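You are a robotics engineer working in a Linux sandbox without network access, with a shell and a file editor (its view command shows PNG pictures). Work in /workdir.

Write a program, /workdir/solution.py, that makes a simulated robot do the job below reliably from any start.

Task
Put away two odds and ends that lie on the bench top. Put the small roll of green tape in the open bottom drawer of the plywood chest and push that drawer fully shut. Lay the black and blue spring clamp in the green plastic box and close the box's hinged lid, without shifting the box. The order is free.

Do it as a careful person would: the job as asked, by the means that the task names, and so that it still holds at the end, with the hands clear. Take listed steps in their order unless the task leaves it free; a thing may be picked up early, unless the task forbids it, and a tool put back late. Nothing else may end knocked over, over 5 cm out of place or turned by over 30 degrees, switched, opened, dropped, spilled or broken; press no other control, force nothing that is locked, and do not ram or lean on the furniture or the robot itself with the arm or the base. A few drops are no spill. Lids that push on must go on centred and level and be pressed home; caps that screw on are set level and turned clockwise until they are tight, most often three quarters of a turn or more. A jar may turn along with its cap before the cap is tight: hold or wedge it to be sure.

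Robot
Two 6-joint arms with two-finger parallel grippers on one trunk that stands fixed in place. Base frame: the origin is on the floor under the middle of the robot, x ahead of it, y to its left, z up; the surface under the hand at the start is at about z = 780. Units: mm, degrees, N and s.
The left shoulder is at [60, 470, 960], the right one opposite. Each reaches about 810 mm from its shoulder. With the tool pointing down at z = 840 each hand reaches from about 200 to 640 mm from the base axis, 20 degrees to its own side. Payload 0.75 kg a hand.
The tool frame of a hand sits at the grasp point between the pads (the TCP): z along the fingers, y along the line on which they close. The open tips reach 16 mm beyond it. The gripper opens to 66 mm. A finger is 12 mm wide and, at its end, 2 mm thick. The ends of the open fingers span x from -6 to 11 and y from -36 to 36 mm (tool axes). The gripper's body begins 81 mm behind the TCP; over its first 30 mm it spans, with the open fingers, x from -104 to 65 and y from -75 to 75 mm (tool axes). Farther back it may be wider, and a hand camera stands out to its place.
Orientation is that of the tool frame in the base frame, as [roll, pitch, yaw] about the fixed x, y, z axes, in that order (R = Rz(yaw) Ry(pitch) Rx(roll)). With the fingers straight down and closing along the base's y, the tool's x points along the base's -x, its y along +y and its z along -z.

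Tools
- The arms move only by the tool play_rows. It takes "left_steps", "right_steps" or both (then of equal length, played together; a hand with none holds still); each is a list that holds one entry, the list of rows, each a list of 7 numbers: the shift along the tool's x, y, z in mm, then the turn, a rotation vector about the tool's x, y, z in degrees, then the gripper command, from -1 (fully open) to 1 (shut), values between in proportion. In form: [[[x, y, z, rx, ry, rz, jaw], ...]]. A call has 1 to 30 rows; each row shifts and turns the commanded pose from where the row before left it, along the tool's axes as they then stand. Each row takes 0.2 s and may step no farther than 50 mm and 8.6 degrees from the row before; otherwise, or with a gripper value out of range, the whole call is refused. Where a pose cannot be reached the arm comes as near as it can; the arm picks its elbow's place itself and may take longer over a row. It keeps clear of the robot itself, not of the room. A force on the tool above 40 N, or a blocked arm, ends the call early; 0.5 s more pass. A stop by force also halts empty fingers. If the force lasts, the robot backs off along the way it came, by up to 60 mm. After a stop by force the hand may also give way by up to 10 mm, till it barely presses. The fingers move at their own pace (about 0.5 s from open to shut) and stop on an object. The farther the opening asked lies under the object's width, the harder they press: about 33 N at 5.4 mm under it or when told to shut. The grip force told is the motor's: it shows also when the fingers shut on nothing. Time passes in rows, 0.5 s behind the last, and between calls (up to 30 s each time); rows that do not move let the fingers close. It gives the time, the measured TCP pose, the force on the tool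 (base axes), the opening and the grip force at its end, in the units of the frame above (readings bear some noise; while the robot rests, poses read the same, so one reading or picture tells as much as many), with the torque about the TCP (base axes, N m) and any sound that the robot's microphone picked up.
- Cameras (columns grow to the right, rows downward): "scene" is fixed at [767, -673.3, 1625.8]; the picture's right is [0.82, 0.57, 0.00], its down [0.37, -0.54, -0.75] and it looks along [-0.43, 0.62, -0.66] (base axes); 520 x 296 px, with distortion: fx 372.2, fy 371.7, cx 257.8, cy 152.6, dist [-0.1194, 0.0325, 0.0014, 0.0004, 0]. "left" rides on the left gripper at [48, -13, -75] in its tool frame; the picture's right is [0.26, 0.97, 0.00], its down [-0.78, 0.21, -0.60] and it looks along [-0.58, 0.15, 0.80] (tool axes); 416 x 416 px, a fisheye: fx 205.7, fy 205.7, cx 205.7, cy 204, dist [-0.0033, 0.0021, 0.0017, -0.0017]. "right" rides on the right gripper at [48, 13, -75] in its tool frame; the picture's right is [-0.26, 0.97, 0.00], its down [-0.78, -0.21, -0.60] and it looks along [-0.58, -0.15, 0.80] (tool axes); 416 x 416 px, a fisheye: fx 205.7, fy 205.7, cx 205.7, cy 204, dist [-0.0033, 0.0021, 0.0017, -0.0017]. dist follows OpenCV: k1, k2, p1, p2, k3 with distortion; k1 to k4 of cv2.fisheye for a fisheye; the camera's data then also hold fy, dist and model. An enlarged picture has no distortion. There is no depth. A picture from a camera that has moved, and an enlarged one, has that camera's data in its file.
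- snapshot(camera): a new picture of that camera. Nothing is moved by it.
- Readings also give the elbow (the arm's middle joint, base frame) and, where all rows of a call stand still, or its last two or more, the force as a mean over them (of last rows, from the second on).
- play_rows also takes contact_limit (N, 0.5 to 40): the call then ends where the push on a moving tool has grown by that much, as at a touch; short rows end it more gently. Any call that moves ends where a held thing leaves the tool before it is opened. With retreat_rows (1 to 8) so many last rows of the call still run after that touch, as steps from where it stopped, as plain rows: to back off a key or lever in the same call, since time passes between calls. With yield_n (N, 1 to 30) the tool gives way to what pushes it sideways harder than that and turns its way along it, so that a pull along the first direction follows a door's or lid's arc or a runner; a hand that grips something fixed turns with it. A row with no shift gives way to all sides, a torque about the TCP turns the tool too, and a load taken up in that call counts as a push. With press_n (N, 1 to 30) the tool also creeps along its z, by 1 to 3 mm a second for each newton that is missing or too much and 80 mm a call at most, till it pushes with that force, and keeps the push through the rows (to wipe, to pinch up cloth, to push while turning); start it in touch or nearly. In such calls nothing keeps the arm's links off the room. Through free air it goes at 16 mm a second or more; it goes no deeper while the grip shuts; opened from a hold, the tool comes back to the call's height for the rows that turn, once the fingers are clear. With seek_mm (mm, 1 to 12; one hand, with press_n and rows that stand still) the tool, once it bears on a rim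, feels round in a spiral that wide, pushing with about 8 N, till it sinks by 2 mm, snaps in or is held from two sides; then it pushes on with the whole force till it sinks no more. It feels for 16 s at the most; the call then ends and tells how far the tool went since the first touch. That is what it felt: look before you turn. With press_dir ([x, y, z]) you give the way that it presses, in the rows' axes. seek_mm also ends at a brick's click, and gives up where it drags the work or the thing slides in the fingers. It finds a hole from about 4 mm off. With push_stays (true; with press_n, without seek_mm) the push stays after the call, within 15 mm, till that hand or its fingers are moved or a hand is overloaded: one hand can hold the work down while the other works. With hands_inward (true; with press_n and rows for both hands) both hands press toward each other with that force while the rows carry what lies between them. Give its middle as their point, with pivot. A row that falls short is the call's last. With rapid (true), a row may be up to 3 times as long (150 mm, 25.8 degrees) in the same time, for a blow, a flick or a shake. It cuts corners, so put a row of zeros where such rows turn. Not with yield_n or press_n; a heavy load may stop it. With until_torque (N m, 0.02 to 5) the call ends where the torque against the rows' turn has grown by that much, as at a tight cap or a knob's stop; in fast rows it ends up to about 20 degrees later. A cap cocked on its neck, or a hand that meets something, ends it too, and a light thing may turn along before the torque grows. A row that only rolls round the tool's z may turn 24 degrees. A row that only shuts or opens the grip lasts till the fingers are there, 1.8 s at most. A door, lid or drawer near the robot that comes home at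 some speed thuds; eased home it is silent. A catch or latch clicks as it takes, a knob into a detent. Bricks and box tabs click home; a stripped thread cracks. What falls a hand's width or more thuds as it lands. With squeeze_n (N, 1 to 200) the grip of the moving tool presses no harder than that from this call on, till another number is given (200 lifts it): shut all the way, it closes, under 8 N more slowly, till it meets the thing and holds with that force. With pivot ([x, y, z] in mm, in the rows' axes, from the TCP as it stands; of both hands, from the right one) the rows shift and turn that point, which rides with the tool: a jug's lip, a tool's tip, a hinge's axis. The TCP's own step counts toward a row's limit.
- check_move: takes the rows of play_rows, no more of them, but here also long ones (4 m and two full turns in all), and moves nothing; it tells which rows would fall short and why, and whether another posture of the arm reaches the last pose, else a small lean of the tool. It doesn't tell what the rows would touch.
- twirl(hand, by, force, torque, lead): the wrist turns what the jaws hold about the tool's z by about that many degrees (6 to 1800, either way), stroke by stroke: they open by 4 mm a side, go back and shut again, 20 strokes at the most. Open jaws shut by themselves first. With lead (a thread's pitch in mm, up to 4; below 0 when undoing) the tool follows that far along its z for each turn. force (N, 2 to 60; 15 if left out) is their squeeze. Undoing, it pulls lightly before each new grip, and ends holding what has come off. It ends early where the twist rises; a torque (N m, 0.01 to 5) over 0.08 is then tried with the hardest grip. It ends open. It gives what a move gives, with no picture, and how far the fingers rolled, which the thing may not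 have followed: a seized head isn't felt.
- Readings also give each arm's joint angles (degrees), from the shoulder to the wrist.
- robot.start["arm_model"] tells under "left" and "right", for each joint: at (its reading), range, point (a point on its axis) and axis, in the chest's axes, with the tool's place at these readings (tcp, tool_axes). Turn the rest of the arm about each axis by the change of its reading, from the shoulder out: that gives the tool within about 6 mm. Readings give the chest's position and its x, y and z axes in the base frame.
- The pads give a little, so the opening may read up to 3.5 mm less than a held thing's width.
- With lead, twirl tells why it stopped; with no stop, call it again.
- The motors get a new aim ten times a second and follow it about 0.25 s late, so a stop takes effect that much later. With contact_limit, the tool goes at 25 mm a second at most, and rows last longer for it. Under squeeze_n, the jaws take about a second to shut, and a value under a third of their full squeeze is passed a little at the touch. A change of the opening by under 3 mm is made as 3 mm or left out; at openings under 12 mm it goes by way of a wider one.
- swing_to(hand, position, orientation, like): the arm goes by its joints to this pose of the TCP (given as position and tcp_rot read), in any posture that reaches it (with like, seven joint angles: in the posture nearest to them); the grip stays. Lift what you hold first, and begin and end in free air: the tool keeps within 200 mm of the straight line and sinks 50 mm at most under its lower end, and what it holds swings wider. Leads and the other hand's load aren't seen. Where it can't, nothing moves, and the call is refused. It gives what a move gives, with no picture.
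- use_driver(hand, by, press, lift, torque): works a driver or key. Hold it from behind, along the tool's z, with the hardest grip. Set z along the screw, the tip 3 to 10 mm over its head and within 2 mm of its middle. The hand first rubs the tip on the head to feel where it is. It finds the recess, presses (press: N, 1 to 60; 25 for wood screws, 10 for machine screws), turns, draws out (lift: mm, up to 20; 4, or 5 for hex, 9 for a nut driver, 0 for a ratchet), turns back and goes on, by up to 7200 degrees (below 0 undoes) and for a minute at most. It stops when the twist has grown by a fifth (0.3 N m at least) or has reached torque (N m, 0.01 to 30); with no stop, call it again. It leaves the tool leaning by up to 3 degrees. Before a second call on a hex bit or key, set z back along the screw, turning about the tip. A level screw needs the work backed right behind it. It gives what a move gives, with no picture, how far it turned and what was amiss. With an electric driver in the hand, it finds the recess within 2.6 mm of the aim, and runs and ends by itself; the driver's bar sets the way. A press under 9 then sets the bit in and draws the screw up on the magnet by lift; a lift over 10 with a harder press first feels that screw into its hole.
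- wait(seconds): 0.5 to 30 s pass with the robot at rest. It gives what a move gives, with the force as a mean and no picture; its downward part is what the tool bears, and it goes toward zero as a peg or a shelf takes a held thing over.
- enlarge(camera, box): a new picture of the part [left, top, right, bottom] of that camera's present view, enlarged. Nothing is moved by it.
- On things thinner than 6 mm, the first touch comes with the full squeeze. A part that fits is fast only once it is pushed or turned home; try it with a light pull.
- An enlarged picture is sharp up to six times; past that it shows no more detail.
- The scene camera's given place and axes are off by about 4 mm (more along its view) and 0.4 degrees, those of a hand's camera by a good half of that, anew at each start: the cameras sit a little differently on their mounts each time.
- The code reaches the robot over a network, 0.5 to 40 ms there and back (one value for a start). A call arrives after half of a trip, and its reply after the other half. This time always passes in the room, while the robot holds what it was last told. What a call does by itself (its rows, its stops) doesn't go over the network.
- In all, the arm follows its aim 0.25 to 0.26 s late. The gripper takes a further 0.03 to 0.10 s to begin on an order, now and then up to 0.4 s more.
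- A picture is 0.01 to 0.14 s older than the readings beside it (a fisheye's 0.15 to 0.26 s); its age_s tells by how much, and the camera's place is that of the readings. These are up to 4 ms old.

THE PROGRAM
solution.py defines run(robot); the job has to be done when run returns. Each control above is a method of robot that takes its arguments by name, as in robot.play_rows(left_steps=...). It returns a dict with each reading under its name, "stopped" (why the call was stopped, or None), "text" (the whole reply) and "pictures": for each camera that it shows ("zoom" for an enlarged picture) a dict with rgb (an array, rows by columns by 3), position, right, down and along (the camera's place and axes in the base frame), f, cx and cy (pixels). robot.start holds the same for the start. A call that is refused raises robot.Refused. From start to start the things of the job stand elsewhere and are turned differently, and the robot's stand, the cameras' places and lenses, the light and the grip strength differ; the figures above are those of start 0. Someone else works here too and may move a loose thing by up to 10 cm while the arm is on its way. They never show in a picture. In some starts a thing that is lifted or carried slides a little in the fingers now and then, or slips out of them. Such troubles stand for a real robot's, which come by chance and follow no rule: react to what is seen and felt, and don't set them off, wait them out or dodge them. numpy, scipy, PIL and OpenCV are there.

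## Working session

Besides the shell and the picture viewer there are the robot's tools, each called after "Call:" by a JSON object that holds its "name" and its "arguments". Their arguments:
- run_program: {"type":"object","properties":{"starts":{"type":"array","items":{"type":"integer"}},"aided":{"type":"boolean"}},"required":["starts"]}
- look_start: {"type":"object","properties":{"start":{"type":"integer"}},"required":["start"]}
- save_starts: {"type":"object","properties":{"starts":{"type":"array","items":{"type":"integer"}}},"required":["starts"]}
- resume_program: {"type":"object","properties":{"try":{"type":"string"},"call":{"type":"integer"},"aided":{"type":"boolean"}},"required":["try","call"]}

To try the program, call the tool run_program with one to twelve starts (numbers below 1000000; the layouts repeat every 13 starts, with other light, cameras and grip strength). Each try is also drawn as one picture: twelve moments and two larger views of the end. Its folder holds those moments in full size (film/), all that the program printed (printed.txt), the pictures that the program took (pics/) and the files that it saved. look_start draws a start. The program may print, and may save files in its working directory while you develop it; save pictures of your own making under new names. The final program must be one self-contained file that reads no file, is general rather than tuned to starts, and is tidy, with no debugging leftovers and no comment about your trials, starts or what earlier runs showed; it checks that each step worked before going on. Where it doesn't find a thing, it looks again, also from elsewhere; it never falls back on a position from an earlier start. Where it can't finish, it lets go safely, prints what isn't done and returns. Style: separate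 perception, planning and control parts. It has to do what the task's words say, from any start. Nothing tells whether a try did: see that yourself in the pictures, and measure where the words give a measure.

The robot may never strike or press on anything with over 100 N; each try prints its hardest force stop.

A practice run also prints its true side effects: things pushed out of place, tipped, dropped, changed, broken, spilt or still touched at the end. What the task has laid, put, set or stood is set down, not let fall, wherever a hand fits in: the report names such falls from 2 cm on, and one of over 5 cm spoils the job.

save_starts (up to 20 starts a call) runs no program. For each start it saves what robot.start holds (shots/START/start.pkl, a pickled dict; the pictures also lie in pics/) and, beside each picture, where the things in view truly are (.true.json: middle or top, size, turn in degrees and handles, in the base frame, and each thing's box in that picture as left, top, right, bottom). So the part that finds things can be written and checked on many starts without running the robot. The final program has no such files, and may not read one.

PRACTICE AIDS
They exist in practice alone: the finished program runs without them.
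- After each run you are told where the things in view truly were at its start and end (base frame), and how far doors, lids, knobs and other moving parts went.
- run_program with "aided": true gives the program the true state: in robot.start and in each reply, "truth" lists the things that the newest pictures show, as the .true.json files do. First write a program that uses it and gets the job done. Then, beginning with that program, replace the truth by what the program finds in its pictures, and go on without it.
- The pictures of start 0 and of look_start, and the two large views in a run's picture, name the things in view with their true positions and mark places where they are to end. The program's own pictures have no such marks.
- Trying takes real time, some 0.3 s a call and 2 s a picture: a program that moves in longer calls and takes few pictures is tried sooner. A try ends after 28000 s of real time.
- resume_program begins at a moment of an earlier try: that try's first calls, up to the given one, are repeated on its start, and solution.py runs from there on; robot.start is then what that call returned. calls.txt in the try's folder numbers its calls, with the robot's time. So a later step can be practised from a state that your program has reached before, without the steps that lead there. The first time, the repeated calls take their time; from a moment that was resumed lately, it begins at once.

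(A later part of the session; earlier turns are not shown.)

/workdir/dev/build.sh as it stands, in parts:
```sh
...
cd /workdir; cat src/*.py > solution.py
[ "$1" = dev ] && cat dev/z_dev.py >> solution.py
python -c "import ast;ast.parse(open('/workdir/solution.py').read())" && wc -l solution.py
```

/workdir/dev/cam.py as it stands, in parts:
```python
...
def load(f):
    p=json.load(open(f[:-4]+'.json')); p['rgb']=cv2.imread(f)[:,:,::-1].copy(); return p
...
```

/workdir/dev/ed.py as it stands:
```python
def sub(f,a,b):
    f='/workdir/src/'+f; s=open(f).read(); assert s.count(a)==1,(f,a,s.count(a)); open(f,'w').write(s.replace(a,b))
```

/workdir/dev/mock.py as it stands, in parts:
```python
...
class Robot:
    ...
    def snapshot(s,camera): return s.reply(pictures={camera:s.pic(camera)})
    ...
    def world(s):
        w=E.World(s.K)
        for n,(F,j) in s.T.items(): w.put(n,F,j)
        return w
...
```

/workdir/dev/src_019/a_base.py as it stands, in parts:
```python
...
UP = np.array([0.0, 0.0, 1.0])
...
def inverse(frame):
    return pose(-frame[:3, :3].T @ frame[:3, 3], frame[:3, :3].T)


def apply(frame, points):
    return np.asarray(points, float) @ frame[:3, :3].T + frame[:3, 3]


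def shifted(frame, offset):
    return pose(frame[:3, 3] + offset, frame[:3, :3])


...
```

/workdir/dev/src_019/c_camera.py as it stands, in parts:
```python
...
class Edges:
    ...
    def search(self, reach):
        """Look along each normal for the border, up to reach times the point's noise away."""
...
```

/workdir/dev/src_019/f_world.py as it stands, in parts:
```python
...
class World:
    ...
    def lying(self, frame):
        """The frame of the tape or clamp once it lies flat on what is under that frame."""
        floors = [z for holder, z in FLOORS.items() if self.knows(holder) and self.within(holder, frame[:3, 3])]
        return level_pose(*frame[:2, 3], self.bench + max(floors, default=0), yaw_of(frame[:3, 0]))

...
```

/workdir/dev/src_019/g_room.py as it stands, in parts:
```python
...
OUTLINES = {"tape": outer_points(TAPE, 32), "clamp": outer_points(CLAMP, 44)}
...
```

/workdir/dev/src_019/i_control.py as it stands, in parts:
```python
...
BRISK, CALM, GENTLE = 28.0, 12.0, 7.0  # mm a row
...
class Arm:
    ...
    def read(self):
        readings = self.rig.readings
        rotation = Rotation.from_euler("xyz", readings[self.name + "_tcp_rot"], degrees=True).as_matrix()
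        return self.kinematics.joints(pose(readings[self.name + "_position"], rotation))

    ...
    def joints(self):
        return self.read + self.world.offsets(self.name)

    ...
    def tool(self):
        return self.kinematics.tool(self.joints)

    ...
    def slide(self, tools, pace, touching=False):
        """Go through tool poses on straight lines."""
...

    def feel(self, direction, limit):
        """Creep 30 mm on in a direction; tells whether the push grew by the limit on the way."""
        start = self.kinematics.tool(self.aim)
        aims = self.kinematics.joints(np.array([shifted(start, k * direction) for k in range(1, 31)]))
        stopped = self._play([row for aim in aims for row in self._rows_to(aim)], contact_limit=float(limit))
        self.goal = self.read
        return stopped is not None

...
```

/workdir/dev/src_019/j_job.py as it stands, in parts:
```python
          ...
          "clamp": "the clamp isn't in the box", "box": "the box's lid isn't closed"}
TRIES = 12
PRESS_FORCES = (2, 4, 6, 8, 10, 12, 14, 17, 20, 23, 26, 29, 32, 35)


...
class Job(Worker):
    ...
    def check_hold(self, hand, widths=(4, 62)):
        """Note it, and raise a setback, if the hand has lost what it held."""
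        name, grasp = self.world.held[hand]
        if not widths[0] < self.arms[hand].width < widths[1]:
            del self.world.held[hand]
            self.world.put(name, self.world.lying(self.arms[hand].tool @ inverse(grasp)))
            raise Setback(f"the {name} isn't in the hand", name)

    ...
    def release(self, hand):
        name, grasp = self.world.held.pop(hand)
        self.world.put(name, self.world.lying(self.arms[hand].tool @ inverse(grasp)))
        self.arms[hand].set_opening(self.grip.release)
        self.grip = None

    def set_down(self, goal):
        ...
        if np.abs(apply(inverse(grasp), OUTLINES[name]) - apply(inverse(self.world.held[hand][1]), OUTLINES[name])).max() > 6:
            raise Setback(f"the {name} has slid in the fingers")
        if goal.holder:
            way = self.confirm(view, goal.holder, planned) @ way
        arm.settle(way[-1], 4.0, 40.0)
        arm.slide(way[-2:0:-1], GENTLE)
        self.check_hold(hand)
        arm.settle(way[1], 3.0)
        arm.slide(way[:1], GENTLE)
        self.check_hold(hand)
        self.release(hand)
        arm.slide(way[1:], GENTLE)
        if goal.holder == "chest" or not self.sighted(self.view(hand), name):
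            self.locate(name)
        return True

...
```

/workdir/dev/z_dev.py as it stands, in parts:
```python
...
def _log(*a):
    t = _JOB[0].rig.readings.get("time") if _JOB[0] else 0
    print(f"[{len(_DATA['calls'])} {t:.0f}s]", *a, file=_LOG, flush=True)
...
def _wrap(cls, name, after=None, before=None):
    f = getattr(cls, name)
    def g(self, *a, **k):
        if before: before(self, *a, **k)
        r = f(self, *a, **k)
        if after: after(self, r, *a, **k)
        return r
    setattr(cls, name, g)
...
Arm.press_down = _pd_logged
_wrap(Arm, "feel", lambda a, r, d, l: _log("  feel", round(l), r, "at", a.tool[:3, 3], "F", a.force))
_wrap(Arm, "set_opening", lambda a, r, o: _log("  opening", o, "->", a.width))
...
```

View /workdir/runs/019_start64/film.png

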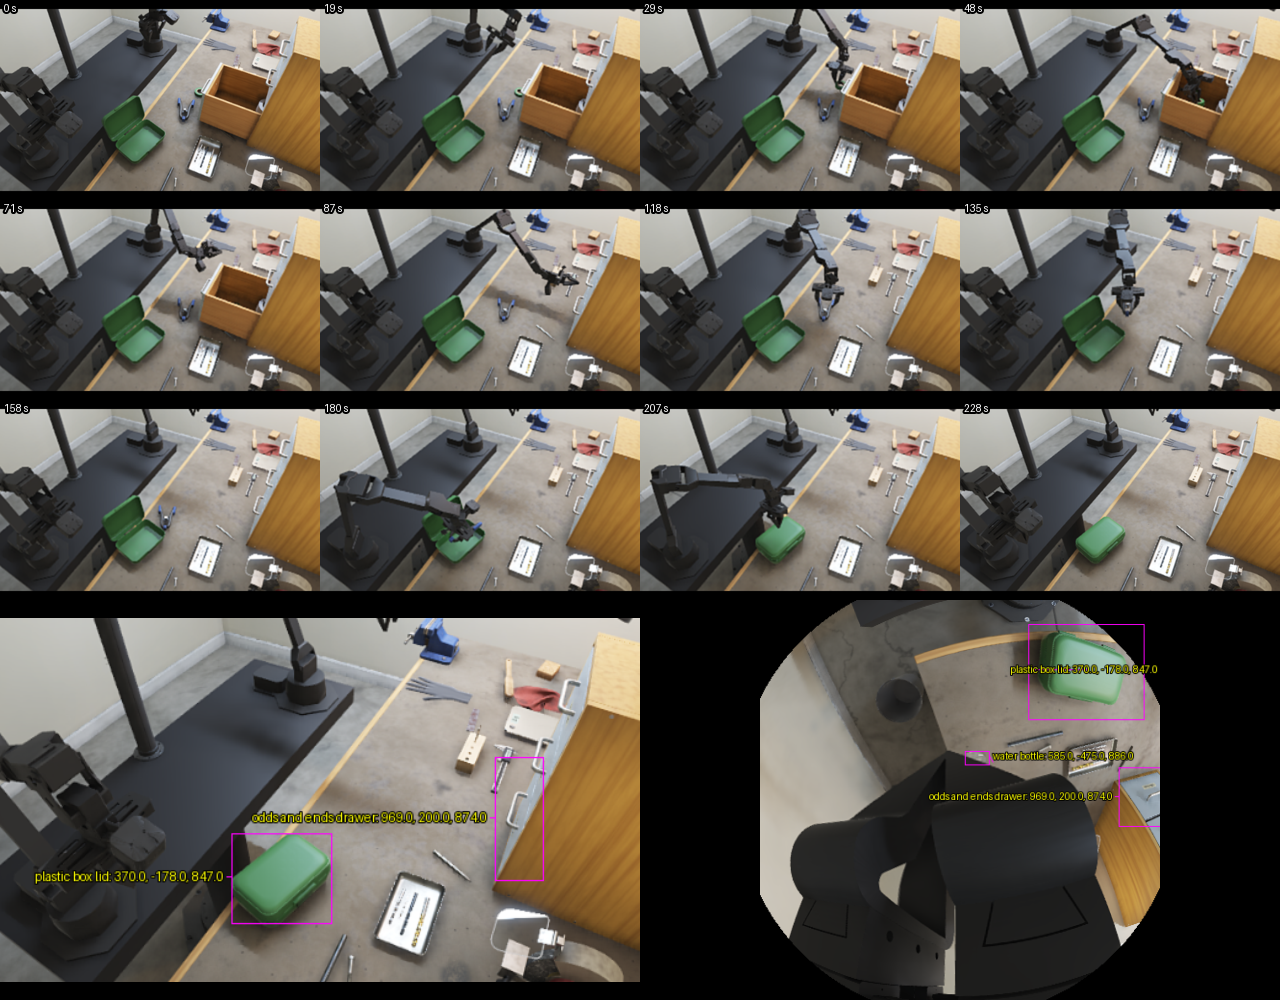

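```bash
cd /workdir/dev && python - <<'E'
from ed import sub
sub('i_control.py','''    def feel(self, direction, limit):
        """Creep 30 mm on in a direction; tells whether the push grew by the limit on the way."""
        start = self.kinematics.tool(self.aim)
        aims = self.kinematics.joints(np.array([shifted(start, k * direction) for k in range(1, 31)]))
''','''    def feel(self, direction, limit, length=30):
        """Creep on in a direction; tells whether the push grew by the limit on the way."""
        start = self.kinematics.tool(self.aim)
        aims = self.kinematics.joints(np.array([shifted(start, k * direction) for k in range(1, length + 1)]))
''')
sub('j_job.py','''        arm.slide(way[:1], GENTLE)
        self.check_hold(hand)
        self.release(hand)
''','''        arm.slide(way[:1], GENTLE)
        arm.feel(-UP, 3, 12)
        self.check_hold(hand)
        self.release(hand)
''')
s=open('z_dev.py').read()
s=s.replace('''_wrap(Arm, "feel", lambda a, r, d, l: _log("  feel", round(l), r, "at", a.tool[:3, 3], "F", a.force))''',
'''def _tell(a, tag):
    if a.name in a.world.held and "truth" in a.rig.robot.start:
        n, g = a.world.held[a.name]; r = a.rig.robot.snapshot(camera=a.name); F = a.tool @ inverse(g)
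        est = f"est low {apply(F, OUTLINES[n])[:, 2].min():.0f} tilt {np.degrees(np.arccos(min(1, F[2, 2]))):.0f} floor {a.world.lying(F)[2, 3]:.0f}"
        _log("  TRUE", tag, n, [(t["centre"][2], t.get("tilt"), t.get("foot_top_z")) for t in r["truth"] if t["name"] in ("spare insulating tape", "spring clamp")], est, "F", a.force)
def _feel_after(a, r, d, l, *k): _log("  feel", round(l), r, "at", a.tool[:3, 3], "F", a.force); _tell(a, f"after {r}")
_wrap(Arm, "feel", _feel_after, lambda a, *k: _tell(a, "before"))''')
open('z_dev.py','w').write(s)
E
cd .. && sh dev/build.sh dev && cd dev && OMP_NUM_THREADS=1 timeout 500 python mock.py 1
```

```text
2141 solution.py
1 tape in True drawer 0 clamp in True lid 0 {'gap': (-1, 'left', 39)} 52s /tmp/mock7401
```

Call:
{"name": "run_program", "arguments": {"starts": [64,74,63,67,68,71,73,70], "aided": true}}

```text
start 64: the program ran to its end; ended at 231 s after 98 calls; force stops 0; side effects: none; picture: runs/022_start64/film.png
truly, at the start (base frame, mm): spare insulating tape middle [482.0, 270.0, 789.0], turned -60.0 degrees; odds and ends drawer middle [709.0, 200.0, 874.0], slid to 260.0 (shut 0.0, open 285.0); spring clamp middle [482.0, 112.0, 792.0], turned -72.0 degrees; green box top [367.0, -178.0, 784.0], turned 77.0 degrees; plastic box lid middle [258.0, -152.0, 890.0], turned to 105.0 degrees (shut 0.0, open 105.0); lid middle [585.0, -475.0, 990.0], turned -70.0 degrees; water bottle middle [585.0, -475.0, 886.0], turned -70.0 degrees
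truly, at the end (base frame, mm): odds and ends drawer middle [969.0, 200.0, 874.0], slid to -0.0 (shut 0.0, open 285.0); spring clamp middle [387.0, -183.0, 796.0], turned -104.0 degrees; plastic box lid middle [370.0, -178.0, 847.0], turned to -0.0 degrees (shut 0.0, open 105.0); water bottle middle [585.0, -475.0, 886.0], turned -70.0 degrees
truly, parts that move: odds and ends drawer slides from 0 (shut) to 285 (open) mm: 260 at the start, -0 to 260 on the way, -0 at the end; plastic box lid turns from 0 (shut) to 105 (open) degrees: 105 at the start, -0 to 105 on the way, -0 at the end; drill drawer slides from 0 (shut) to 285 (open) mm: 0 at the start, 0 to 0 on the way, 0 at the end; hand tool drawer slides from 0 (shut) to 285 (open) mm: 0 at the start, 0 to 0 on the way, 0 at the end; caliper slider slides from 0 (shut) to 140 (open) mm: 0 at the start, 0 to 0 on the way, 0 at the end

start 74: the program ran to its end; ended at 176 s after 70 calls; force stops 0; side effects: none; picture: runs/022_start74/film.png
truly, at the start (base frame, mm): spare insulating tape middle [450.0, 294.0, 789.0], turned 97.0 degrees; odds and ends drawer top [652.0, 100.0, 806.0], turned -90.0 degrees; odds and ends drawer middle [659.0, 100.0, 874.0], slid to 260.0 (shut 0.0, open 285.0); spring clamp middle [342.0, 304.0, 792.0], turned 90.0 degrees; green box top [375.0, -5.0, 784.0], turned 134.0 degrees; plastic box lid middle [294.0, -82.0, 890.0], turned to 105.0 degrees (shut 0.0, open 105.0); lid middle [535.0, -575.0, 990.0], turned -70.0 degrees; water bottle middle [535.0, -575.0, 886.0], turned -70.0 degrees; cut-off axle rod middle [505.0, -400.0, 786.0], turned -87.0 degrees; plastic box middle [375.0, -5.0, 801.0], turned 134.0 degrees
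truly, at the end (base frame, mm): odds and ends drawer middle [919.0, 100.0, 874.0], slid to -0.0 (shut 0.0, open 285.0); plastic box lid middle [377.0, -3.0, 847.0], turned to -0.0 degrees (shut 0.0, open 105.0); lid middle [535.0, -575.0, 990.0], turned -70.0 degrees; water bottle middle [535.0, -575.0, 886.0], turned -70.0 degrees; 5 mm twist drill bit middle [575.0, 430.0, 833.0], turned -145.0 degrees; cut-off axle rod middle [505.0, -400.0, 786.0], turned -87.0 degrees; drill stand middle [575.0, 400.0, 800.0], turned -90.0 degrees; cut-off bolt middle [549.0, -398.0, 785.0], turned -70.0 degrees
truly, parts that move: odds and ends drawer slides from 0 (shut) to 285 (open) mm: 260 at the start, -0 to 260 on the way, -0 at the end; plastic box lid turns from 0 (shut) to 105 (open) degrees: 105 at the start, -0 to 105 on the way, -0 at the end; drill drawer slides from 0 (shut) to 285 (open) mm: 0 at the start, 0 to 0 on the way, 0 at the end; caliper slider slides from 0 (shut) to 140 (open) mm: 0 at the start, 0 to 0 on the way, 0 at the end; parts scale tare button slides from 0 (shut) to 2 (open) mm: -0 at the start, -0 to -0 on the way, -0 at the end; hand tool drawer slides from 0 (shut) to 285 (open) mm: 0 at the start, 0 to 0 on the way, 0 at the end
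['the tape has been moved']

start 63: the program ran to its end; ended at 184 s after 69 calls; force stops 0; side effects: none; picture: runs/022_start63/film.png
truly, at the start (base frame, mm): spare insulating tape middle [329.0, 359.0, 789.0], turned -161.0 degrees; odds and ends drawer middle [659.0, 150.0, 874.0], slid to 260.0 (shut 0.0, open 285.0); spring clamp middle [315.0, 183.0, 792.0], turned 134.0 degrees; green box top [379.0, -132.0, 784.0], turned -28.0 degrees; plastic box lid middle [431.0, -33.0, 890.0], turned to 105.0 degrees (shut 0.0, open 105.0); lid middle [535.0, -525.0, 990.0], turned -70.0 degrees; water bottle middle [535.0, -525.0, 886.0], turned -70.0 degrees; cut-off axle rod middle [505.0, -350.0, 786.0], turned -87.0 degrees
truly, at the end (base frame, mm): odds and ends drawer middle [919.0, 150.0, 874.0], slid to -0.0 (shut 0.0, open 285.0); spring clamp middle [363.0, -153.0, 796.0], turned 151.0 degrees; plastic box lid middle [378.0, -134.0, 847.0], turned to -0.0 degrees (shut 0.0, open 105.0); lid middle [535.0, -525.0, 990.0], turned -70.0 degrees; water bottle middle [535.0, -525.0, 886.0], turned -70.0 degrees; drill stand middle [575.0, 450.0, 800.0], turned -90.0 degrees; cut-off axle rod middle [505.0, -350.0, 786.0], turned -87.0 degrees
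truly, parts that move: odds and ends drawer slides from 0 (shut) to 285 (open) mm: 260 at the start, -0 to 260 on the way, -0 at the end; plastic box lid turns from 0 (shut) to 105 (open) degrees: 105 at the start, -0 to 105 on the way, -0 at the end; drill drawer slides from 0 (shut) to 285 (open) mm: 0 at the start, 0 to 0 on the way, 0 at the end; hand tool drawer slides from 0 (shut) to 285 (open) mm: 0 at the start, 0 to 0 on the way, 0 at the end; caliper slider slides from 0 (shut) to 140 (open) mm: 0 at the start, 0 to 0 on the way, 0 at the end; left eye shield turns from 0 (shut) to 95 (open) degrees: -0 at the start, -0 to -0 on the way, -0 at the end
['the tape has been moved']

start 67: the program ran to its end; ended at 204 s after 81 calls; force stops 1, the hardest at 40 N; side effects: none; picture: runs/022_start67/film.png
truly, at the start (base frame, mm): spare insulating tape middle [372.0, 418.0, 789.0], turned -25.0 degrees; odds and ends drawer top [702.0, 200.0, 806.0], turned -90.0 degrees; odds and ends drawer middle [709.0, 200.0, 874.0], slid to 260.0 (shut 0.0, open 285.0); spring clamp middle [383.0, 277.0, 792.0], turned -147.0 degrees; green box top [386.0, 74.0, 784.0], turned -149.0 degrees; plastic box lid middle [444.0, -22.0, 890.0], turned to 105.0 degrees (shut 0.0, open 105.0); lid middle [585.0, -475.0, 990.0], turned -70.0 degrees; water bottle middle [585.0, -475.0, 886.0], turned -70.0 degrees; plastic box middle [386.0, 74.0, 801.0], turned -149.0 degrees
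truly, at the end (base frame, mm): odds and ends drawer middle [969.0, 200.0, 874.0], slid to -0.0 (shut 0.0, open 285.0); green box top [386.0, 74.0, 784.0], turned -149.0 degrees; plastic box lid middle [385.0, 76.0, 847.0], turned to -0.0 degrees (shut 0.0, open 105.0); water bottle middle [585.0, -475.0, 886.0], turned -70.0 degrees
truly, parts that move: odds and ends drawer slides from 0 (shut) to 285 (open) mm: 260 at the start, -0 to 260 on the way, -0 at the end; plastic box lid turns from 0 (shut) to 105 (open) degrees: 105 at the start, -0 to 105 on the way, -0 at the end; drill drawer slides from 0 (shut) to 285 (open) mm: 0 at the start, 0 to 0 on the way, 0 at the end; hand tool drawer slides from 0 (shut) to 285 (open) mm: 0 at the start, 0 to 0 on the way, 0 at the end; caliper slider slides from 0 (shut) to 140 (open) mm: 0 at the start, 0 to 0 on the way, 0 at the end; left eye shield turns from 0 (shut) to 95 (open) degrees: -0 at the start, -0 to -0 on the way, -0 at the end; left tool rest slides from 0 (shut) to 14 (open) mm: 0 at the start, 0 to 0 on the way, 0 at the end
['the clamp has been moved', 'the left arm was stopped (stopped in row 5 (left hand): the ', "the clamp isn't in the hand"]

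start 68: the program ran to its end; ended at 270 s after 116 calls; force stops 0; side effects: none; picture: runs/022_start68/film.png
truly, at the start (base frame, mm): spare insulating tape middle [340.0, 180.0, 789.0], turned -90.0 degrees; odds and ends drawer top [652.0, -150.0, 806.0], turned -90.0 degrees; odds and ends drawer middle [659.0, -150.0, 874.0], slid to 260.0 (shut 0.0, open 285.0); spring clamp middle [453.0, 67.0, 792.0], turned -40.0 degrees; green box top [322.0, -224.0, 784.0], turned -118.0 degrees; plastic box lid middle [411.0, -271.0, 896.0], turned to 95.4 degrees (shut 0.0, open 105.0); plastic box middle [322.0, -224.0, 801.0], turned -118.0 degrees; work glove middle [381.0, 466.0, 782.0], its own corners (two of the hem, then the upper outer ends) [[278.0, 529.0, 781.0], [265.0, 413.0, 781.0], [493.0, 435.0, 782.0], [493.0, 508.0, 782.0]], the middle of its top edge [493.0, 453.0, 782.0], 100% lying open; vice jaw middle [235.0, 750.0, 850.0], slid to 0.0 (shut 0.0, open 80.0); spare sanding block middle [590.0, -229.0, 843.0], turned 2.0 degrees
truly, at the end (base frame, mm): odds and ends drawer middle [919.0, -150.0, 874.0], slid to -0.0 (shut 0.0, open 285.0); spring clamp middle [344.0, -230.0, 796.0], turned -119.0 degrees; green box top [323.0, -224.0, 784.0], turned -118.0 degrees; plastic box lid middle [320.0, -222.0, 847.0], turned to -0.0 degrees (shut 0.0, open 105.0); work glove middle [381.0, 466.0, 782.0], its own corners (two of the hem, then the upper outer ends) [[278.0, 529.0, 781.0], [265.0, 413.0, 781.0], [493.0, 435.0, 782.0], [493.0, 508.0, 782.0]], the middle of its top edge [493.0, 453.0, 782.0], 100% lying open; vice jaw middle [235.0, 750.0, 850.0], slid to 0.0 (shut 0.0, open 80.0); plastic box middle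 [323.0, -224.0, 801.0], turned -118.0 degrees; used 6.5 mm twist drill bit middle [572.0, -450.0, 787.0], turned -88.0 degrees
truly, parts that move: odds and ends drawer slides from 0 (shut) to 285 (open) mm: 260 at the start, -0 to 260 on the way, -0 at the end; plastic box lid turns from 0 (shut) to 105 (open) degrees: 95.4 at the start, -0 to 105 on the way, -0 at the end; vice jaw slides from 0 (shut) to 80 (open) mm: 0 at the start, 0 to 0 on the way, 0 at the end; drill drawer slides from 0 (shut) to 285 (open) mm: -0 at the start, -0 to -0 on the way, -0 at the end; caliper slider slides from 0 (shut) to 140 (open) mm: 0 at the start, 0 to 0 on the way, 0 at the end; hand tool drawer slides from 0 (shut) to 285 (open) mm: 0 at the start, 0 to 0 on the way, 0 at the end; left eye shield turns from 0 (shut) to 95 (open) degrees: -0 at the start, -0 to -0 on the way, -0 at the end; left tool rest slides from 0 (shut) to 14 (open) mm: 0 at the start, 0 to 0 on the way, 0 at the end

start 71: the program ran to its end; ended at 174 s after 69 calls; force stops 0; side effects: none; picture: runs/022_start71/film.png
truly, at the start (base frame, mm): spare insulating tape middle [390.0, 301.0, 789.0], turned 155.0 degrees; odds and ends drawer top [652.0, 100.0, 806.0], turned -90.0 degrees; odds and ends drawer middle [659.0, 100.0, 874.0], slid to 260.0 (shut 0.0, open 285.0); spring clamp middle [336.0, 145.0, 792.0], turned 26.0 degrees; green box top [374.0, -87.0, 784.0], turned -153.0 degrees; plastic box lid middle [424.0, -187.0, 890.0], turned to 105.0 degrees (shut 0.0, open 105.0); lid middle [535.0, -575.0, 990.0], turned -70.0 degrees; water bottle middle [535.0, -575.0, 886.0], turned -70.0 degrees; cut-off axle rod middle [505.0, -400.0, 786.0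], turned -87.0 degrees; plastic box middle [374.0, -87.0, 801.0], turned -153.0 degrees
truly, at the end (base frame, mm): odds and ends drawer middle [919.0, 100.0, 874.0], slid to -0.0 (shut 0.0, open 285.0); plastic box lid middle [373.0, -85.0, 847.0], turned to -0.0 degrees (shut 0.0, open 105.0); lid middle [535.0, -575.0, 990.0], turned -70.0 degrees; water bottle middle [535.0, -575.0, 886.0], turned -70.0 degrees; cut-off axle rod middle [505.0, -400.0, 786.0], turned -87.0 degrees; cut-off bolt middle [549.0, -398.0, 785.0], turned -70.0 degrees
truly, parts that move: odds and ends drawer slides from 0 (shut) to 285 (open) mm: 260 at the start, -0 to 260.1 on the way, -0 at the end; plastic box lid turns from 0 (shut) to 105 (open) degrees: 105 at the start, -0 to 105 on the way, -0 at the end; drill drawer slides from 0 (shut) to 285 (open) mm: 0 at the start, 0 to 0 on the way, 0 at the end; caliper slider slides from 0 (shut) to 140 (open) mm: 0 at the start, 0 to 0 on the way, 0 at the end; parts scale tare button slides from 0 (shut) to 2 (open) mm: -0 at the start, -0 to -0 on the way, -0 at the end; hand tool drawer slides from 0 (shut) to 285 (open) mm: 0 at the start, 0 to 0 on the way, 0 at the end; left eye shield turns from 0 (shut) to 95 (open) degrees: -0 at the start, -0 to -0 on the way, -0 at the end; left tool rest slides from 0 (shut) to 14 (open) mm: 0 at the start, 0 to 0 on the way, 0 at the end

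start 73: the program ran to its end; ended at 168 s after 67 calls; force stops 0; side effects: none; picture: runs/022_start73/film.png
truly, at the start (base frame, mm): spare insulating tape middle [322.0, 95.0, 789.0], turned -87.0 degrees; odds and ends drawer middle [659.0, 100.0, 874.0], slid to 260.0 (shut 0.0, open 285.0); spring clamp middle [278.0, -84.0, 793.0], turned -67.0 degrees; green box top [360.0, -373.0, 784.0], turned -49.0 degrees; plastic box lid middle [444.0, -299.0, 890.0], turned to 105.0 degrees (shut 0.0, open 105.0); plastic box middle [360.0, -373.0, 801.0], turned -49.0 degrees
truly, at the end (base frame, mm): odds and ends drawer middle [919.0, 100.0, 874.0], slid to -0.0 (shut 0.0, open 285.0); plastic box lid middle [355.0, -377.0, 847.0], turned to -0.0 degrees (shut 0.0, open 105.0); lid middle [535.0, -575.0, 990.0], turned -70.0 degrees; water bottle middle [535.0, -575.0, 886.0], turned -70.0 degrees; plastic box middle [357.0, -375.0, 801.0], turned -48.0 degrees; cut-off axle rod middle [505.0, -400.0, 786.0], turned -87.0 degrees; cut-off bolt middle [549.0, -398.0, 785.0], turned -70.0 degrees; drill stand middle [575.0, 400.0, 800.0], turned -90.0 degrees
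truly, parts that move: odds and ends drawer slides from 0 (shut) to 285 (open) mm: 260 at the start, -0 to 260 on the way, -0 at the end; plastic box lid turns from 0 (shut) to 105 (open) degrees: 105 at the start, -0 to 105 on the way, -0 at the end; drill drawer slides from 0 (shut) to 285 (open) mm: 0 at the start, 0 to 0 on the way, 0 at the end; caliper slider slides from 0 (shut) to 140 (open) mm: 0 at the start, 0 to 0 on the way, 0 at the end; hand tool drawer slides from 0 (shut) to 285 (open) mm: 0 at the start, 0 to 0 on the way, 0 at the end; left eye shield turns from 0 (shut) to 95 (open) degrees: -0 at the start, -0 to -0 on the way, -0 at the end; left tool rest slides from 0 (shut) to 14 (open) mm: 0 at the start, 0 to 0 on the way, 0 at the end

start 70: the program ran to its end; ended at 177 s after 75 calls; force stops 0; side effects: none; picture: runs/022_start70/film.png
truly, at the start (base frame, mm): spare insulating tape middle [379.0, 235.0, 789.0], turned -111.0 degrees; odds and ends drawer middle [659.0, 200.0, 874.0], slid to 260.0 (shut 0.0, open 285.0); spring clamp middle [365.0, 84.0, 792.0], turned 78.0 degrees; green box top [313.0, -182.0, 784.0], turned -119.0 degrees; plastic box lid middle [411.0, -236.0, 890.0], turned to 105.0 degrees (shut 0.0, open 105.0); plastic box middle [313.0, -182.0, 801.0], turned -119.0 degrees; spare sanding block middle [590.0, 121.0, 843.0], turned 2.0 degrees
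truly, at the end (base frame, mm): odds and ends drawer middle [919.0, 200.0, 874.0], slid to -0.0 (shut 0.0, open 285.0); spring clamp middle [334.0, -189.0, 796.0], turned -119.0 degrees; green box top [314.0, -181.0, 784.0], turned -119.0 degrees; plastic box lid middle [312.0, -180.0, 847.0], turned to -0.0 degrees (shut 0.0, open 105.0); lid middle [535.0, -475.0, 990.0], turned -70.0 degrees; water bottle middle [535.0, -475.0, 886.0], turned -70.0 degrees; drill stand middle [575.0, 500.0, 800.0], turned -90.0 degrees; cut-off axle rod middle [505.0, -300.0, 786.0], turned -87.0 degrees
truly, parts that move: odds and ends drawer slides from 0 (shut) to 285 (open) mm: 260 at the start, -0 to 260 on the way, -0 at the end; plastic box lid turns from 0 (shut) to 105 (open) degrees: 105 at the start, -0 to 105 on the way, -0 at the end; drill drawer slides from 0 (shut) to 285 (open) mm: 0 at the start, 0 to 0 on the way, 0 at the end; hand tool drawer slides from 0 (shut) to 285 (open) mm: 0 at the start, 0 to 0 on the way, 0 at the end; caliper slider slides from 0 (shut) to 140 (open) mm: 0 at the start, 0 to 0 on the way, 0 at the end
```

```bash
cd /workdir; for d in runs/022_start*; do echo $d; grep -h "TRUE" $d/log.txt | cut -c1-160; done; grep -n -B12 -A12 "SETBACK the left arm" runs/022_start67/log.txt | cut -c1-200; grep -n -A14 SHUT_DRAWER runs/022_start67/log.txt runs/022_start64/log.txt -h| cut -c1-200
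```

```text
runs/022_start63
[20 57s]   TRUE before tape [(831.0, 13, [813.0, 849.0]), (792.0, 2, [779.0, 806.0])] est low 806 tilt 13 floor 803 F [ 4.8 -4.7  4.1]
[21 58s]   TRUE after True tape [(823.0, 12, [806.0, 841.0]), (792.0, 2, [779.0, 806.0])] est low 800 tilt 12 floor 803 F [-9.7  5.6 -2.4]
[46 134s]   TRUE before clamp [(815.0, 0, [806.0, 825.0]), (804.0, 6, [784.0, 824.0])] est low 782 tilt 7 floor 781 F [-9.5 24.4  0.5]
[47 136s]   TRUE after True clamp [(815.0, 0, [806.0, 825.0]), (802.0, 6, [782.0, 822.0])] est low 780 tilt 7 floor 781 F [-2.3  5.2 -1.8]
runs/022_start64
[18 51s]   TRUE before tape [(827.0, 19, [807.0, 847.0]), (792.0, 2, [779.0, 806.0])] est low 807 tilt 18 floor 805 F [-8.1  2.5  2.9]
[19 52s]   TRUE after True tape [(827.0, 18, [807.0, 846.0]), (792.0, 2, [779.0, 806.0])] est low 807 tilt 17 floor 805 F [-12.5   4.9  -0.9]
[51 142s]   TRUE before clamp [(815.0, 0, [806.0, 825.0]), (794.0, 2, [780.0, 808.0])] est low 780 tilt 0 floor 778 F [-13.2  20.4   1.2]
[52 143s]   TRUE after True clamp [(815.0, 0, [806.0, 825.0]), (793.0, 2, [779.0, 807.0])] est low 778 tilt 0 floor 778 F [ 0.2 -0.8 -0.1]
[71 188s]   TRUE before clamp [(815.0, 0, [806.0, 825.0]), (799.0, 5, [782.0, 815.0])] est low 784 tilt 4 floor 783 F [3.4 1.4 5. ]
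[72 190s]   TRUE after True clamp [(815.0, 0, [806.0, 825.0]), (796.0, 3, [782.0, 809.0])] est low 779 tilt 4 floor 783 F [-3.5 -2.  -1. ]
runs/022_start67
[17 43s]   TRUE before tape [(833.0, 24, [809.0, 857.0]), (792.0, 2, [779.0, 806.0])] est low 804 tilt 23 floor 805 F [ 5.2 -2.5  5. ]
[18 45s]   TRUE after True tape [(827.0, 24, [803.0, 851.0]), (792.0, 2, [779.0, 806.0])] est low 797 tilt 23 floor 805 F [ 0.5 -0.2 -0.8]
[57 152s]   TRUE before clamp [(815.0, 0, [806.0, 825.0]), (801.0, 4, [784.0, 819.0])] est low 782 tilt 3 floor 782 F [-13.8  12.2   2. ]
[58 154s]   TRUE after True clamp [(815.0, 0, [806.0, 825.0]), (800.0, 4, [782.0, 817.0])] est low 780 tilt 3 floor 782 F [-8.9  8.7 -0.5]
runs/022_start68
[17 50s]   TRUE before tape [(790.0, 0, [780.0, 799.0]), (792.0, 2, [779.0, 806.0])] est low 781 tilt 1 floor 781 F [ 3.  -4.9  6.5]
[18 52s]   TRUE after True tape [(790.0, 0, [780.0, 799.0]), (792.0, 2, [779.0, 806.0])] est low 781 tilt 1 floor 781 F [ 0.9 -2.2 -1. ]
[39 105s]   TRUE before tape [(829.0, 23, [804.0, 854.0]), (792.0, 2, [779.0, 806.0])] est low 806 tilt 22 floor 807 F [-26.3 -15.1   0.3]
[40 106s]   TRUE after True tape [(827.0, 23, [802.0, 852.0]), (792.0, 2, [779.0, 806.0])] est low 804 tilt 22 floor 807 F [-8.2 -4.6 -1.1]
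[70 186s]   TRUE before clamp [(815.0, 0, [806.0, 825.0]), (793.0, 1, [780.0, 805.0])] est low 781 tilt 0 floor 781 F [-9.3 22.1  1.9]
[71 188s]   TRUE after True clamp [(815.0, 0, [806.0, 825.0]), (792.0, 1, [780.0, 804.0])] est low 780 tilt 0 floor 781 F [-4.6 12.2 -1. ]
[88 228s]   TRUE before clamp [(815.0, 0, [806.0, 825.0]), (806.0, 6, [788.0, 825.0])] est low 787 tilt 6 floor 787 F [-8.8 -8.8  3.2]
[89 230s]   TRUE after True clamp [(815.0, 0, [806.0, 825.0]), (804.0, 6, [786.0, 822.0])] est low 785 tilt 6 floor 787 F [-1.8 -0.4 -1. ]
runs/022_start70
[18 48s]   TRUE before tape [(830.0, 13, [811.0, 849.0]), (792.0, 2, [779.0, 806.0])] est low 810 tilt 13 floor 805 F [-1.9  0.   4.5]
[19 50s]   TRUE after True tape [(828.0, 13, [809.0, 847.0]), (792.0, 2, [779.0, 806.0])] est low 809 tilt 12 floor 805 F [15.4 -6.3  1.1]
[49 133s]   TRUE before clamp [(815.0, 0, [806.0, 825.0]), (802.0, 5, [784.0, 820.0])] est low 783 tilt 6 floor 784 F [ -9.3 -10.4   2.9]
[50 134s]   TRUE after True clamp [(815.0, 0, [806.0, 825.0]), (800.0, 3, [784.0, 816.0])] est low 781 tilt 6 floor 784 F [ 1.8  1.1 -0.3]
runs/022_start71
[17 47s]   TRUE before tape [(831.0, 25, [804.0, 857.0]), (792.0, 2, [779.0, 806.0])] est low 802 tilt 24 floor 804 F [ 6.4 -5.1  5. ]
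[18 50s]   TRUE after True tape [(827.0, 24, [801.0, 854.0]), (792.0, 2, [779.0, 806.0])] est low 799 tilt 23 floor 804 F [-13.8   8.5  -1.9]
[45 131s]   TRUE before clamp [(815.0, 0, [806.0, 825.0]), (800.0, 3, [785.0, 816.0])] est low 783 tilt 4 floor 784 F [2.5 2.8 3.8]
[46 132s]   TRUE after True clamp [(815.0, 0, [806.0, 825.0]), (800.0, 2, [785.0, 815.0])] est low 783 tilt 3 floor 784 F [-11.  -12.6  -1.7]
runs/022_start73
[18 50s]   TRUE before tape [(835.0, 22, [812.0, 858.0]), (793.0, 3, [777.0, 809.0])] est low 806 tilt 20 floor 806 F [ 6.3 -3.5  3.4]
[19 50s]   TRUE after True tape [(833.0, 21, [811.0, 856.0]), (793.0, 3, [777.0, 809.0])] est low 805 tilt 20 floor 806 F [-10.6   7.   -2.2]
[44 120s]   TRUE before clamp [(815.0, 0, [806.0, 825.0]), (800.0, 4, [782.0, 817.0])] est low 785 tilt 4 floor 785 F [ 2.6 -0.9  6. ]
[45 122s]   TRUE after True clamp [(815.0, 0, [806.0, 825.0]), (796.0, 2, [783.0, 810.0])] est low 781 tilt 4 floor 785 F [4.2 1.8 2.6]
runs/022_start74
[19 50s]   TRUE before tape [(830.0, 25, [803.0, 856.0]), (792.0, 2, [779.0, 806.0])] est low 805 tilt 24 floor 805 F [-1.6  0.4  4.9]
[20 51s]   TRUE after True tape [(828.0, 24, [801.0, 855.0]), (792.0, 2, [779.0, 806.0])] est low 803 tilt 24 floor 805 F [ 8.2 -6.1  0.6]
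[45 116s]   TRUE before clamp [(815.0, 0, [806.0, 825.0]), (806.0, 3, [791.0, 821.0])] est low 784 tilt 3 floor 780 F [ 3.6 -4.5  4.4]
[46 118s]   TRUE after True clamp [(815.0, 0, [806.0, 825.0]), (804.0, 4, [788.0, 820.0])] est low 781 tilt 3 floor 780 F [-4.6  8.8 -1.3]
69-[33 99s]   l to [ 243.   79. 1035.] miss [-1.7 -1.7  0.7] F [ 2. -5. -2.] w65.5 d438 
70-[34 99s]  obs v11 left {'ch': 0.86, 'bo': 0.65, 'cl': 0.0}  ch(802,197,779,-0d,j0.1) bo(384,69,779,-149d,j103.5) cl(410,226,779,-127d)
71-[34 99s]  plan transfer left margin 3 merit -26 at [364.  57. 813.] tilt 30 ('InBox', 0, ()) 
72-[34 99s]  plan transfer left margin 2 merit -34 at [569. 245. 804.] tilt 27 ('OnBench', 0, ()) 
73-[34 99s] TAKE
74-[35 115s]   l to [401. 216. 860.] miss [-0.8  1.5 -4.5] F [ 2. -1.  6.] w65.5 d421 
75-[36 115s]  obs v12 left {'bo': 0.6, 'cl': 0.87}  ch(802,197,778,-0d,j-0.1) bo(385,71,778,-149d,j103.7) cl(406,227,778,-127d)
76-[37 117s]   l to [397. 217. 830.] miss [-0.4 -0.   0.4] F [ 0. -0.  5.] w65.5 d418 
77-[38 117s]  obs v13 left {'bo': 0.75, 'cl': 0.87}  ch(802,197,778,-0d,j-0.0) bo(385,71,778,-149d,j103.7) cl(406,227,778,-128d)
78-[39 119s]   l to [396. 217. 804.] miss [-0.3  0.6  0.8] F [2. 0. 5.] w65.5 d415 
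79-[40 121s]   opening 0.0 -> 53.5
80-[41 123s]   !! stopped in row 5 (left hand): the held thing left the tool; the commanded pose is now the measured one []
81:[41 123s] SETBACK the left arm was stopped (stopped in row 5 (left hand): the held thing left the tool; the commanded 
82-[41 123s]   l to [396. 217. 859.] miss [ 0.9 -0.4  8.7] F [ 4. -1.  2.] w0.0 d420 
83-[41 123s] RECOVER
84-[41 123s] SETBACK the clamp isn't in the hand
85-[42 124s]   opening 64.0 -> 63.9
86-[42 124s] WITHDRAW left
87-[42 124s] WITHDRAW right
88-[42 124s] LOCATE clamp
89-[42 124s]  plan viewpoint left margin 85 merit 29 at [425. 245. 976.] tilt 23  
90-[42 124s]  plan viewpoint right margin 43 merit 23 at [344. 127. 935.] tilt 39  
91-[43 126s]   l to [425. 245. 976.] miss [ 1.1 -1.4  4.9] F [ 0. -2. -8.] w63.9 d456 
92-[44 126s]  obs v14 left {'bo': 0.66, 'cl': 0.97}  ch(802,198,778,-0d,j-0.0) bo(384,72,778,-149d,j103.7) cl(403,227,778,-128d)
93-[44 126s]  plan transfer left margin 5 merit -19 at [365.  61. 811.] tilt 27 ('InBox', 0, ()) 
43:[23 56s] SHUT_DRAWER
44-[23 56s]  plan drawer_push left margin 27 merit 18 at [786. 304. 961.] tilt 88  
45-[23 56s]  route vias 1 lack 0
46-[24 63s]   l to [499. 305. 964.] miss [-1.   0.7 -2.2] F [ 2. -3.  6.] w0.0 d311 
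47-[26 70s]   l to [774. 304. 961.] miss [ 1.   0.1 -1.8] F [-20.   5.   5.] w0.0 d541 T
48-[27 74s]   !! stopped in row 16 (left hand): the force on the tool passed its limit at 40 N (the readings are from after the []
49-[27 74s]   feel 10 True at [787.5 303.5 961.3] F [-1.5 -0.5  0. ]
50-[28 77s]   l to [743. 304. 961.] miss [-1.4 -1.4  9.3] F [21. -6. -7.] w0.0 d512 
51-[28 77s]  plan viewpoint left margin 56 merit 21 at [ 581.  220. 1028.] tilt 68  
52-[28 77s]  plan viewpoint right margin 40 merit 16 at [ 602.  -30. 1024.] tilt 58  
53-[29 81s]   l to [ 581.  220. 1028.] miss [-0.8  0.8 -1.5] F [ 13. -10.  -4.] w65.5 d459 
54-[30 81s]  obs v9 left {'ch': 0.93}  ch(802,197,780,-0d,j0.6) bo(382,69,780,-149d,j102.8) cl(361,291,780,-147d)
55-[30 81s]  plan transfer left margin 12 merit 11 at [358.  55. 810.] tilt 4 ('InBox', 0, ()) 
56-[30 81s] TAKE
57-[31 88s]   l to [343. 279. 857.] miss [ 0.7 -1.2 -0.4] F [ 9. -6. -7.] w65.5 d343 
--
44:[24 63s] SHUT_DRAWER
45-[24 63s]  plan drawer_push left margin 27 merit 19 at [784. 307. 961.] tilt 87  
46-[24 63s]  route vias 1 lack 0
47-[26 71s]   l to [494. 308. 962.] miss [ 1.6 -0.4 -1.1] F [ 2. -2.  8.] w0.0 d292 
48-[28 79s]   l to [772. 307. 961.] miss [ 0.2  0.8 -4.4] F [-23.   5.   5.] w0.0 d540 T
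49-[29 82s]   !! stopped in row 15 (left hand): the force on the tool changed by as much as was asked; the commanded pose now l []
50-[29 82s]   feel 8 True at [784.4 306.2 965.1] F [ 1.6 -1.6  0.7]
51-[30 85s]   l to [739. 306. 965.] miss [-1.1 -0.5 10.4] F [23. -6. -8.] w0.0 d512 
52-[30 85s]  plan viewpoint left margin 68 merit 21 at [ 590.  198. 1038.] tilt 61  
53-[30 85s]  plan viewpoint right margin 37 merit 18 at [633. -23. 999.] tilt 72  
54-[31 89s]   l to [ 590.  198. 1038.] miss [ 1.1  1.  -1.7] F [ 17. -13.  -1.] w66.0 d503 
55-[32 89s]  obs v9 left {'ch': 0.99}  ch(799,201,779,-0d,j0.1) bo(355,-178,779,76d,j104.5) cl(455,99,779,-72d)
56-[32 89s]  plan transfer left margin -10 merit -85 at [ 344. -186.  824.] tilt 40 ('InBox', 0, ()) 
57-[32 89s]  plan transfer left margin 4 merit -34 at [ 372. -132.  811.] tilt 38 ('InBox', 0, ()) {'taking': False}
58-[32 89s]  plan transfer right margin 13 merit 11 at [ 349. -206.  809.] tilt 3 ('InBox', 0, ()) {'taking': False}
```

```bash
cd /workdir && python - <<'E'
import pickle,glob,re,numpy as np
d=pickle.load(open('runs/022_start73/log.pkl','rb'))
for t,k,r,a in d['calls']:
    if r.get('stopped'): print(k.get('contact_limit'), r['stopped'])
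for pre in ('015','018','022'):
    M=[]
    for f in sorted(glob.glob(f'runs/{pre}_start*/log.txt')):
        L=open(f).read().split('\n')
        for i,l in enumerate(L):
            if re.search(r'opening (27|64|29|34|24)\.0',l) and ' to [' in L[i+1] and 'RECOVER' not in ''.join(L[i-3:i]):
                m=re.search(r'miss \[([^\]]*)\]',L[i+1]); M.append([float(x) for x in m.group(1).split()])
    M=np.array(M); print(pre,len(M),M.mean(0).round(1),M.std(0).round(1),np.abs(M).max(0))
E
grep -h -B6 -A6 "TRUE after True tape" runs/022_start73/log.txt runs/022_start70/log.txt | cut -c1-170
```

```text
3.0 stopped in row 2 (left hand): the force on the tool changed by as much as was asked; the commanded pose now lies on the row's line, as far along as the tool got
9.936002175489591 stopped in row 16 (left hand): the force on the tool changed by as much as was asked; the commanded pose now lies on the row's line, as far along as the tool got
3.0 stopped in row 7 (right hand): the force on the tool changed by as much as was asked; the commanded pose now lies on the row's line, as far along as the tool got
015 26 [-0.1  0.1  4.1] [0.8 0.8 3. ] [ 1.9  1.8 13.8]
018 28 [-0.1  0.4  3.8] [0.9 1.2 2.9] [ 1.8  3.4 11.9]
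022 19 [-0.8  0.   6.1] [1.9 1.3 2.2] [3.4 2.6 9.7]
[15 40s]  obs v7 left {'ch': 0.6}  ch(753,100,780,-1d,j259.0) bo(360,-377,780,-49d,j105.7) cl(260,-99,780,-67d)
[17 48s]   l to [637.  98. 859.] miss [-0.3 -0.6 -0.5] F [-27.  16.  -1.] w13.7 d578 
[18 50s]   l to [634. 103. 844.] miss [-1.   0.7 -0.9] F [ 6. -4.  3.] w13.7 d576 
[18 50s]   TRUE before tape [(835.0, 22, [812.0, 858.0]), (793.0, 3, [777.0, 809.0])] est low 806 tilt 20 floor 806 F [ 6.3 -3.5  3.4]
[19 50s]   !! stopped in row 2 (left hand): the force on the tool changed by as much as was asked; the commanded pose now li []
[19 50s]   feel 3 True at [633.5 103.5 842.6] F [-10.6   7.   -2.2]
[19 50s]   TRUE after True tape [(833.0, 21, [811.0, 856.0]), (793.0, 3, [777.0, 809.0])] est low 805 tilt 20 floor 806 F [-10.6   7.   -2.2]
[20 52s]   opening 27.0 -> 26.5
[22 60s]   l to [ 631.  100. 1043.] miss [-3.  -1.9  7.8] F [11. -8. -3.] w26.5 d563 
[22 60s] LOCATE tape
[22 60s]  plan viewpoint left margin 44 merit 26 at [ 581.  141. 1030.] tilt 33  
[22 60s]  plan viewpoint right margin 42 merit 20 at [ 526.    7. 1049.] tilt 51  
[23 62s]   l to [ 581.  141. 1030.] miss [-0.6  1.8 -4. ] F [ 21. -13.   4.] w65.5 d562 
--
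[15 38s]   l to [ 647.  202. 1040.] miss [-1.6 -1.6  1.7] F [17. -9.  2.] w13.5 d548 
[17 47s]   l to [633. 209. 849.] miss [-1.9 -0.6 -1.2] F [-27.  13.  -1.] w13.5 d560 
[18 48s]   l to [629. 212. 836.] miss [-2.   1.2 -3.3] F [-2.  0.  4.] w13.5 d557 
[18 48s]   TRUE before tape [(830.0, 13, [811.0, 849.0]), (792.0, 2, [779.0, 806.0])] est low 810 tilt 13 floor 805 F [-1.9  0.   4.5]
[19 50s]   !! stopped in row 3 (left hand): the force on the tool changed by as much as was asked; the commanded pose now li []
[19 50s]   feel 3 True at [630.5 211.3 837.9] F [15.4 -6.3  1.1]
[19 50s]   TRUE after True tape [(828.0, 13, [809.0, 847.0]), (792.0, 2, [779.0, 806.0])] est low 809 tilt 12 floor 805 F [15.4 -6.3  1.1]
[20 51s]   opening 27.0 -> 27.4
[22 60s]   l to [ 647.  202. 1040.] miss [-2.1 -1.   8.7] F [ 6. -3. -7.] w27.4 d552 
[22 60s] LOCATE tape
[22 60s]  plan viewpoint left margin 43 merit 27 at [ 600.  235. 1016.] tilt 29  
[22 60s]  plan viewpoint right margin 43 merit 18 at [ 551.   21. 1040.] tilt 61  
[23 62s]   l to [ 600.  235. 1016.] miss [ 1.2  2.3 -0.3] F [ 25. -12.   5.] w65.9 d540 
```

```bash
cd /workdir/dev && cp src_019/i_control.py ../src/i_control.py && python - <<'E'
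from ed import sub
sub('j_job.py','''        arm.slide(way[:1], GENTLE)
        arm.feel(-UP, 3, 12)
''','''        arm.slide([way[0], shifted(way[0], -SINK * UP)], GENTLE, touching=True)
''')
sub('j_job.py','''TRIES = 12
''','''TRIES = 12
SINK = 5.0  # a thing is lowered this far beyond its place, so that it bears on it; the soft joints give way
''')
s=open('z_dev.py').read()
s=s.replace('''; _tell(a, f"after {r}")
_wrap(Arm, "feel", _feel_after, lambda a, *k: _tell(a, "before"))''','''
_wrap(Arm, "feel", _feel_after)
_wrap(Job, "release", None, lambda j, h: _tell(j.arms[h], "release"))''')
open('z_dev.py','w').write(s)
E
cd .. && diff -r src dev/src_019; sh dev/build.sh dev && cd dev && OMP_NUM_THREADS=1 timeout 500 python mock.py 1
```

```text
diff -r src/j_job.py dev/src_019/j_job.py
9d8
< SINK = 5.0  # a thing is lowered this far beyond its place, so that it bears on it; the soft joints give way
231c230
<         arm.slide([way[0], shifted(way[0], -SINK * UP)], GENTLE, touching=True)
---
>         arm.slide(way[:1], GENTLE)
2142 solution.py
1 tape in True drawer 0 clamp in True lid 0 {'gap': (3, 'left', 88)} 51s /tmp/mock7651
```

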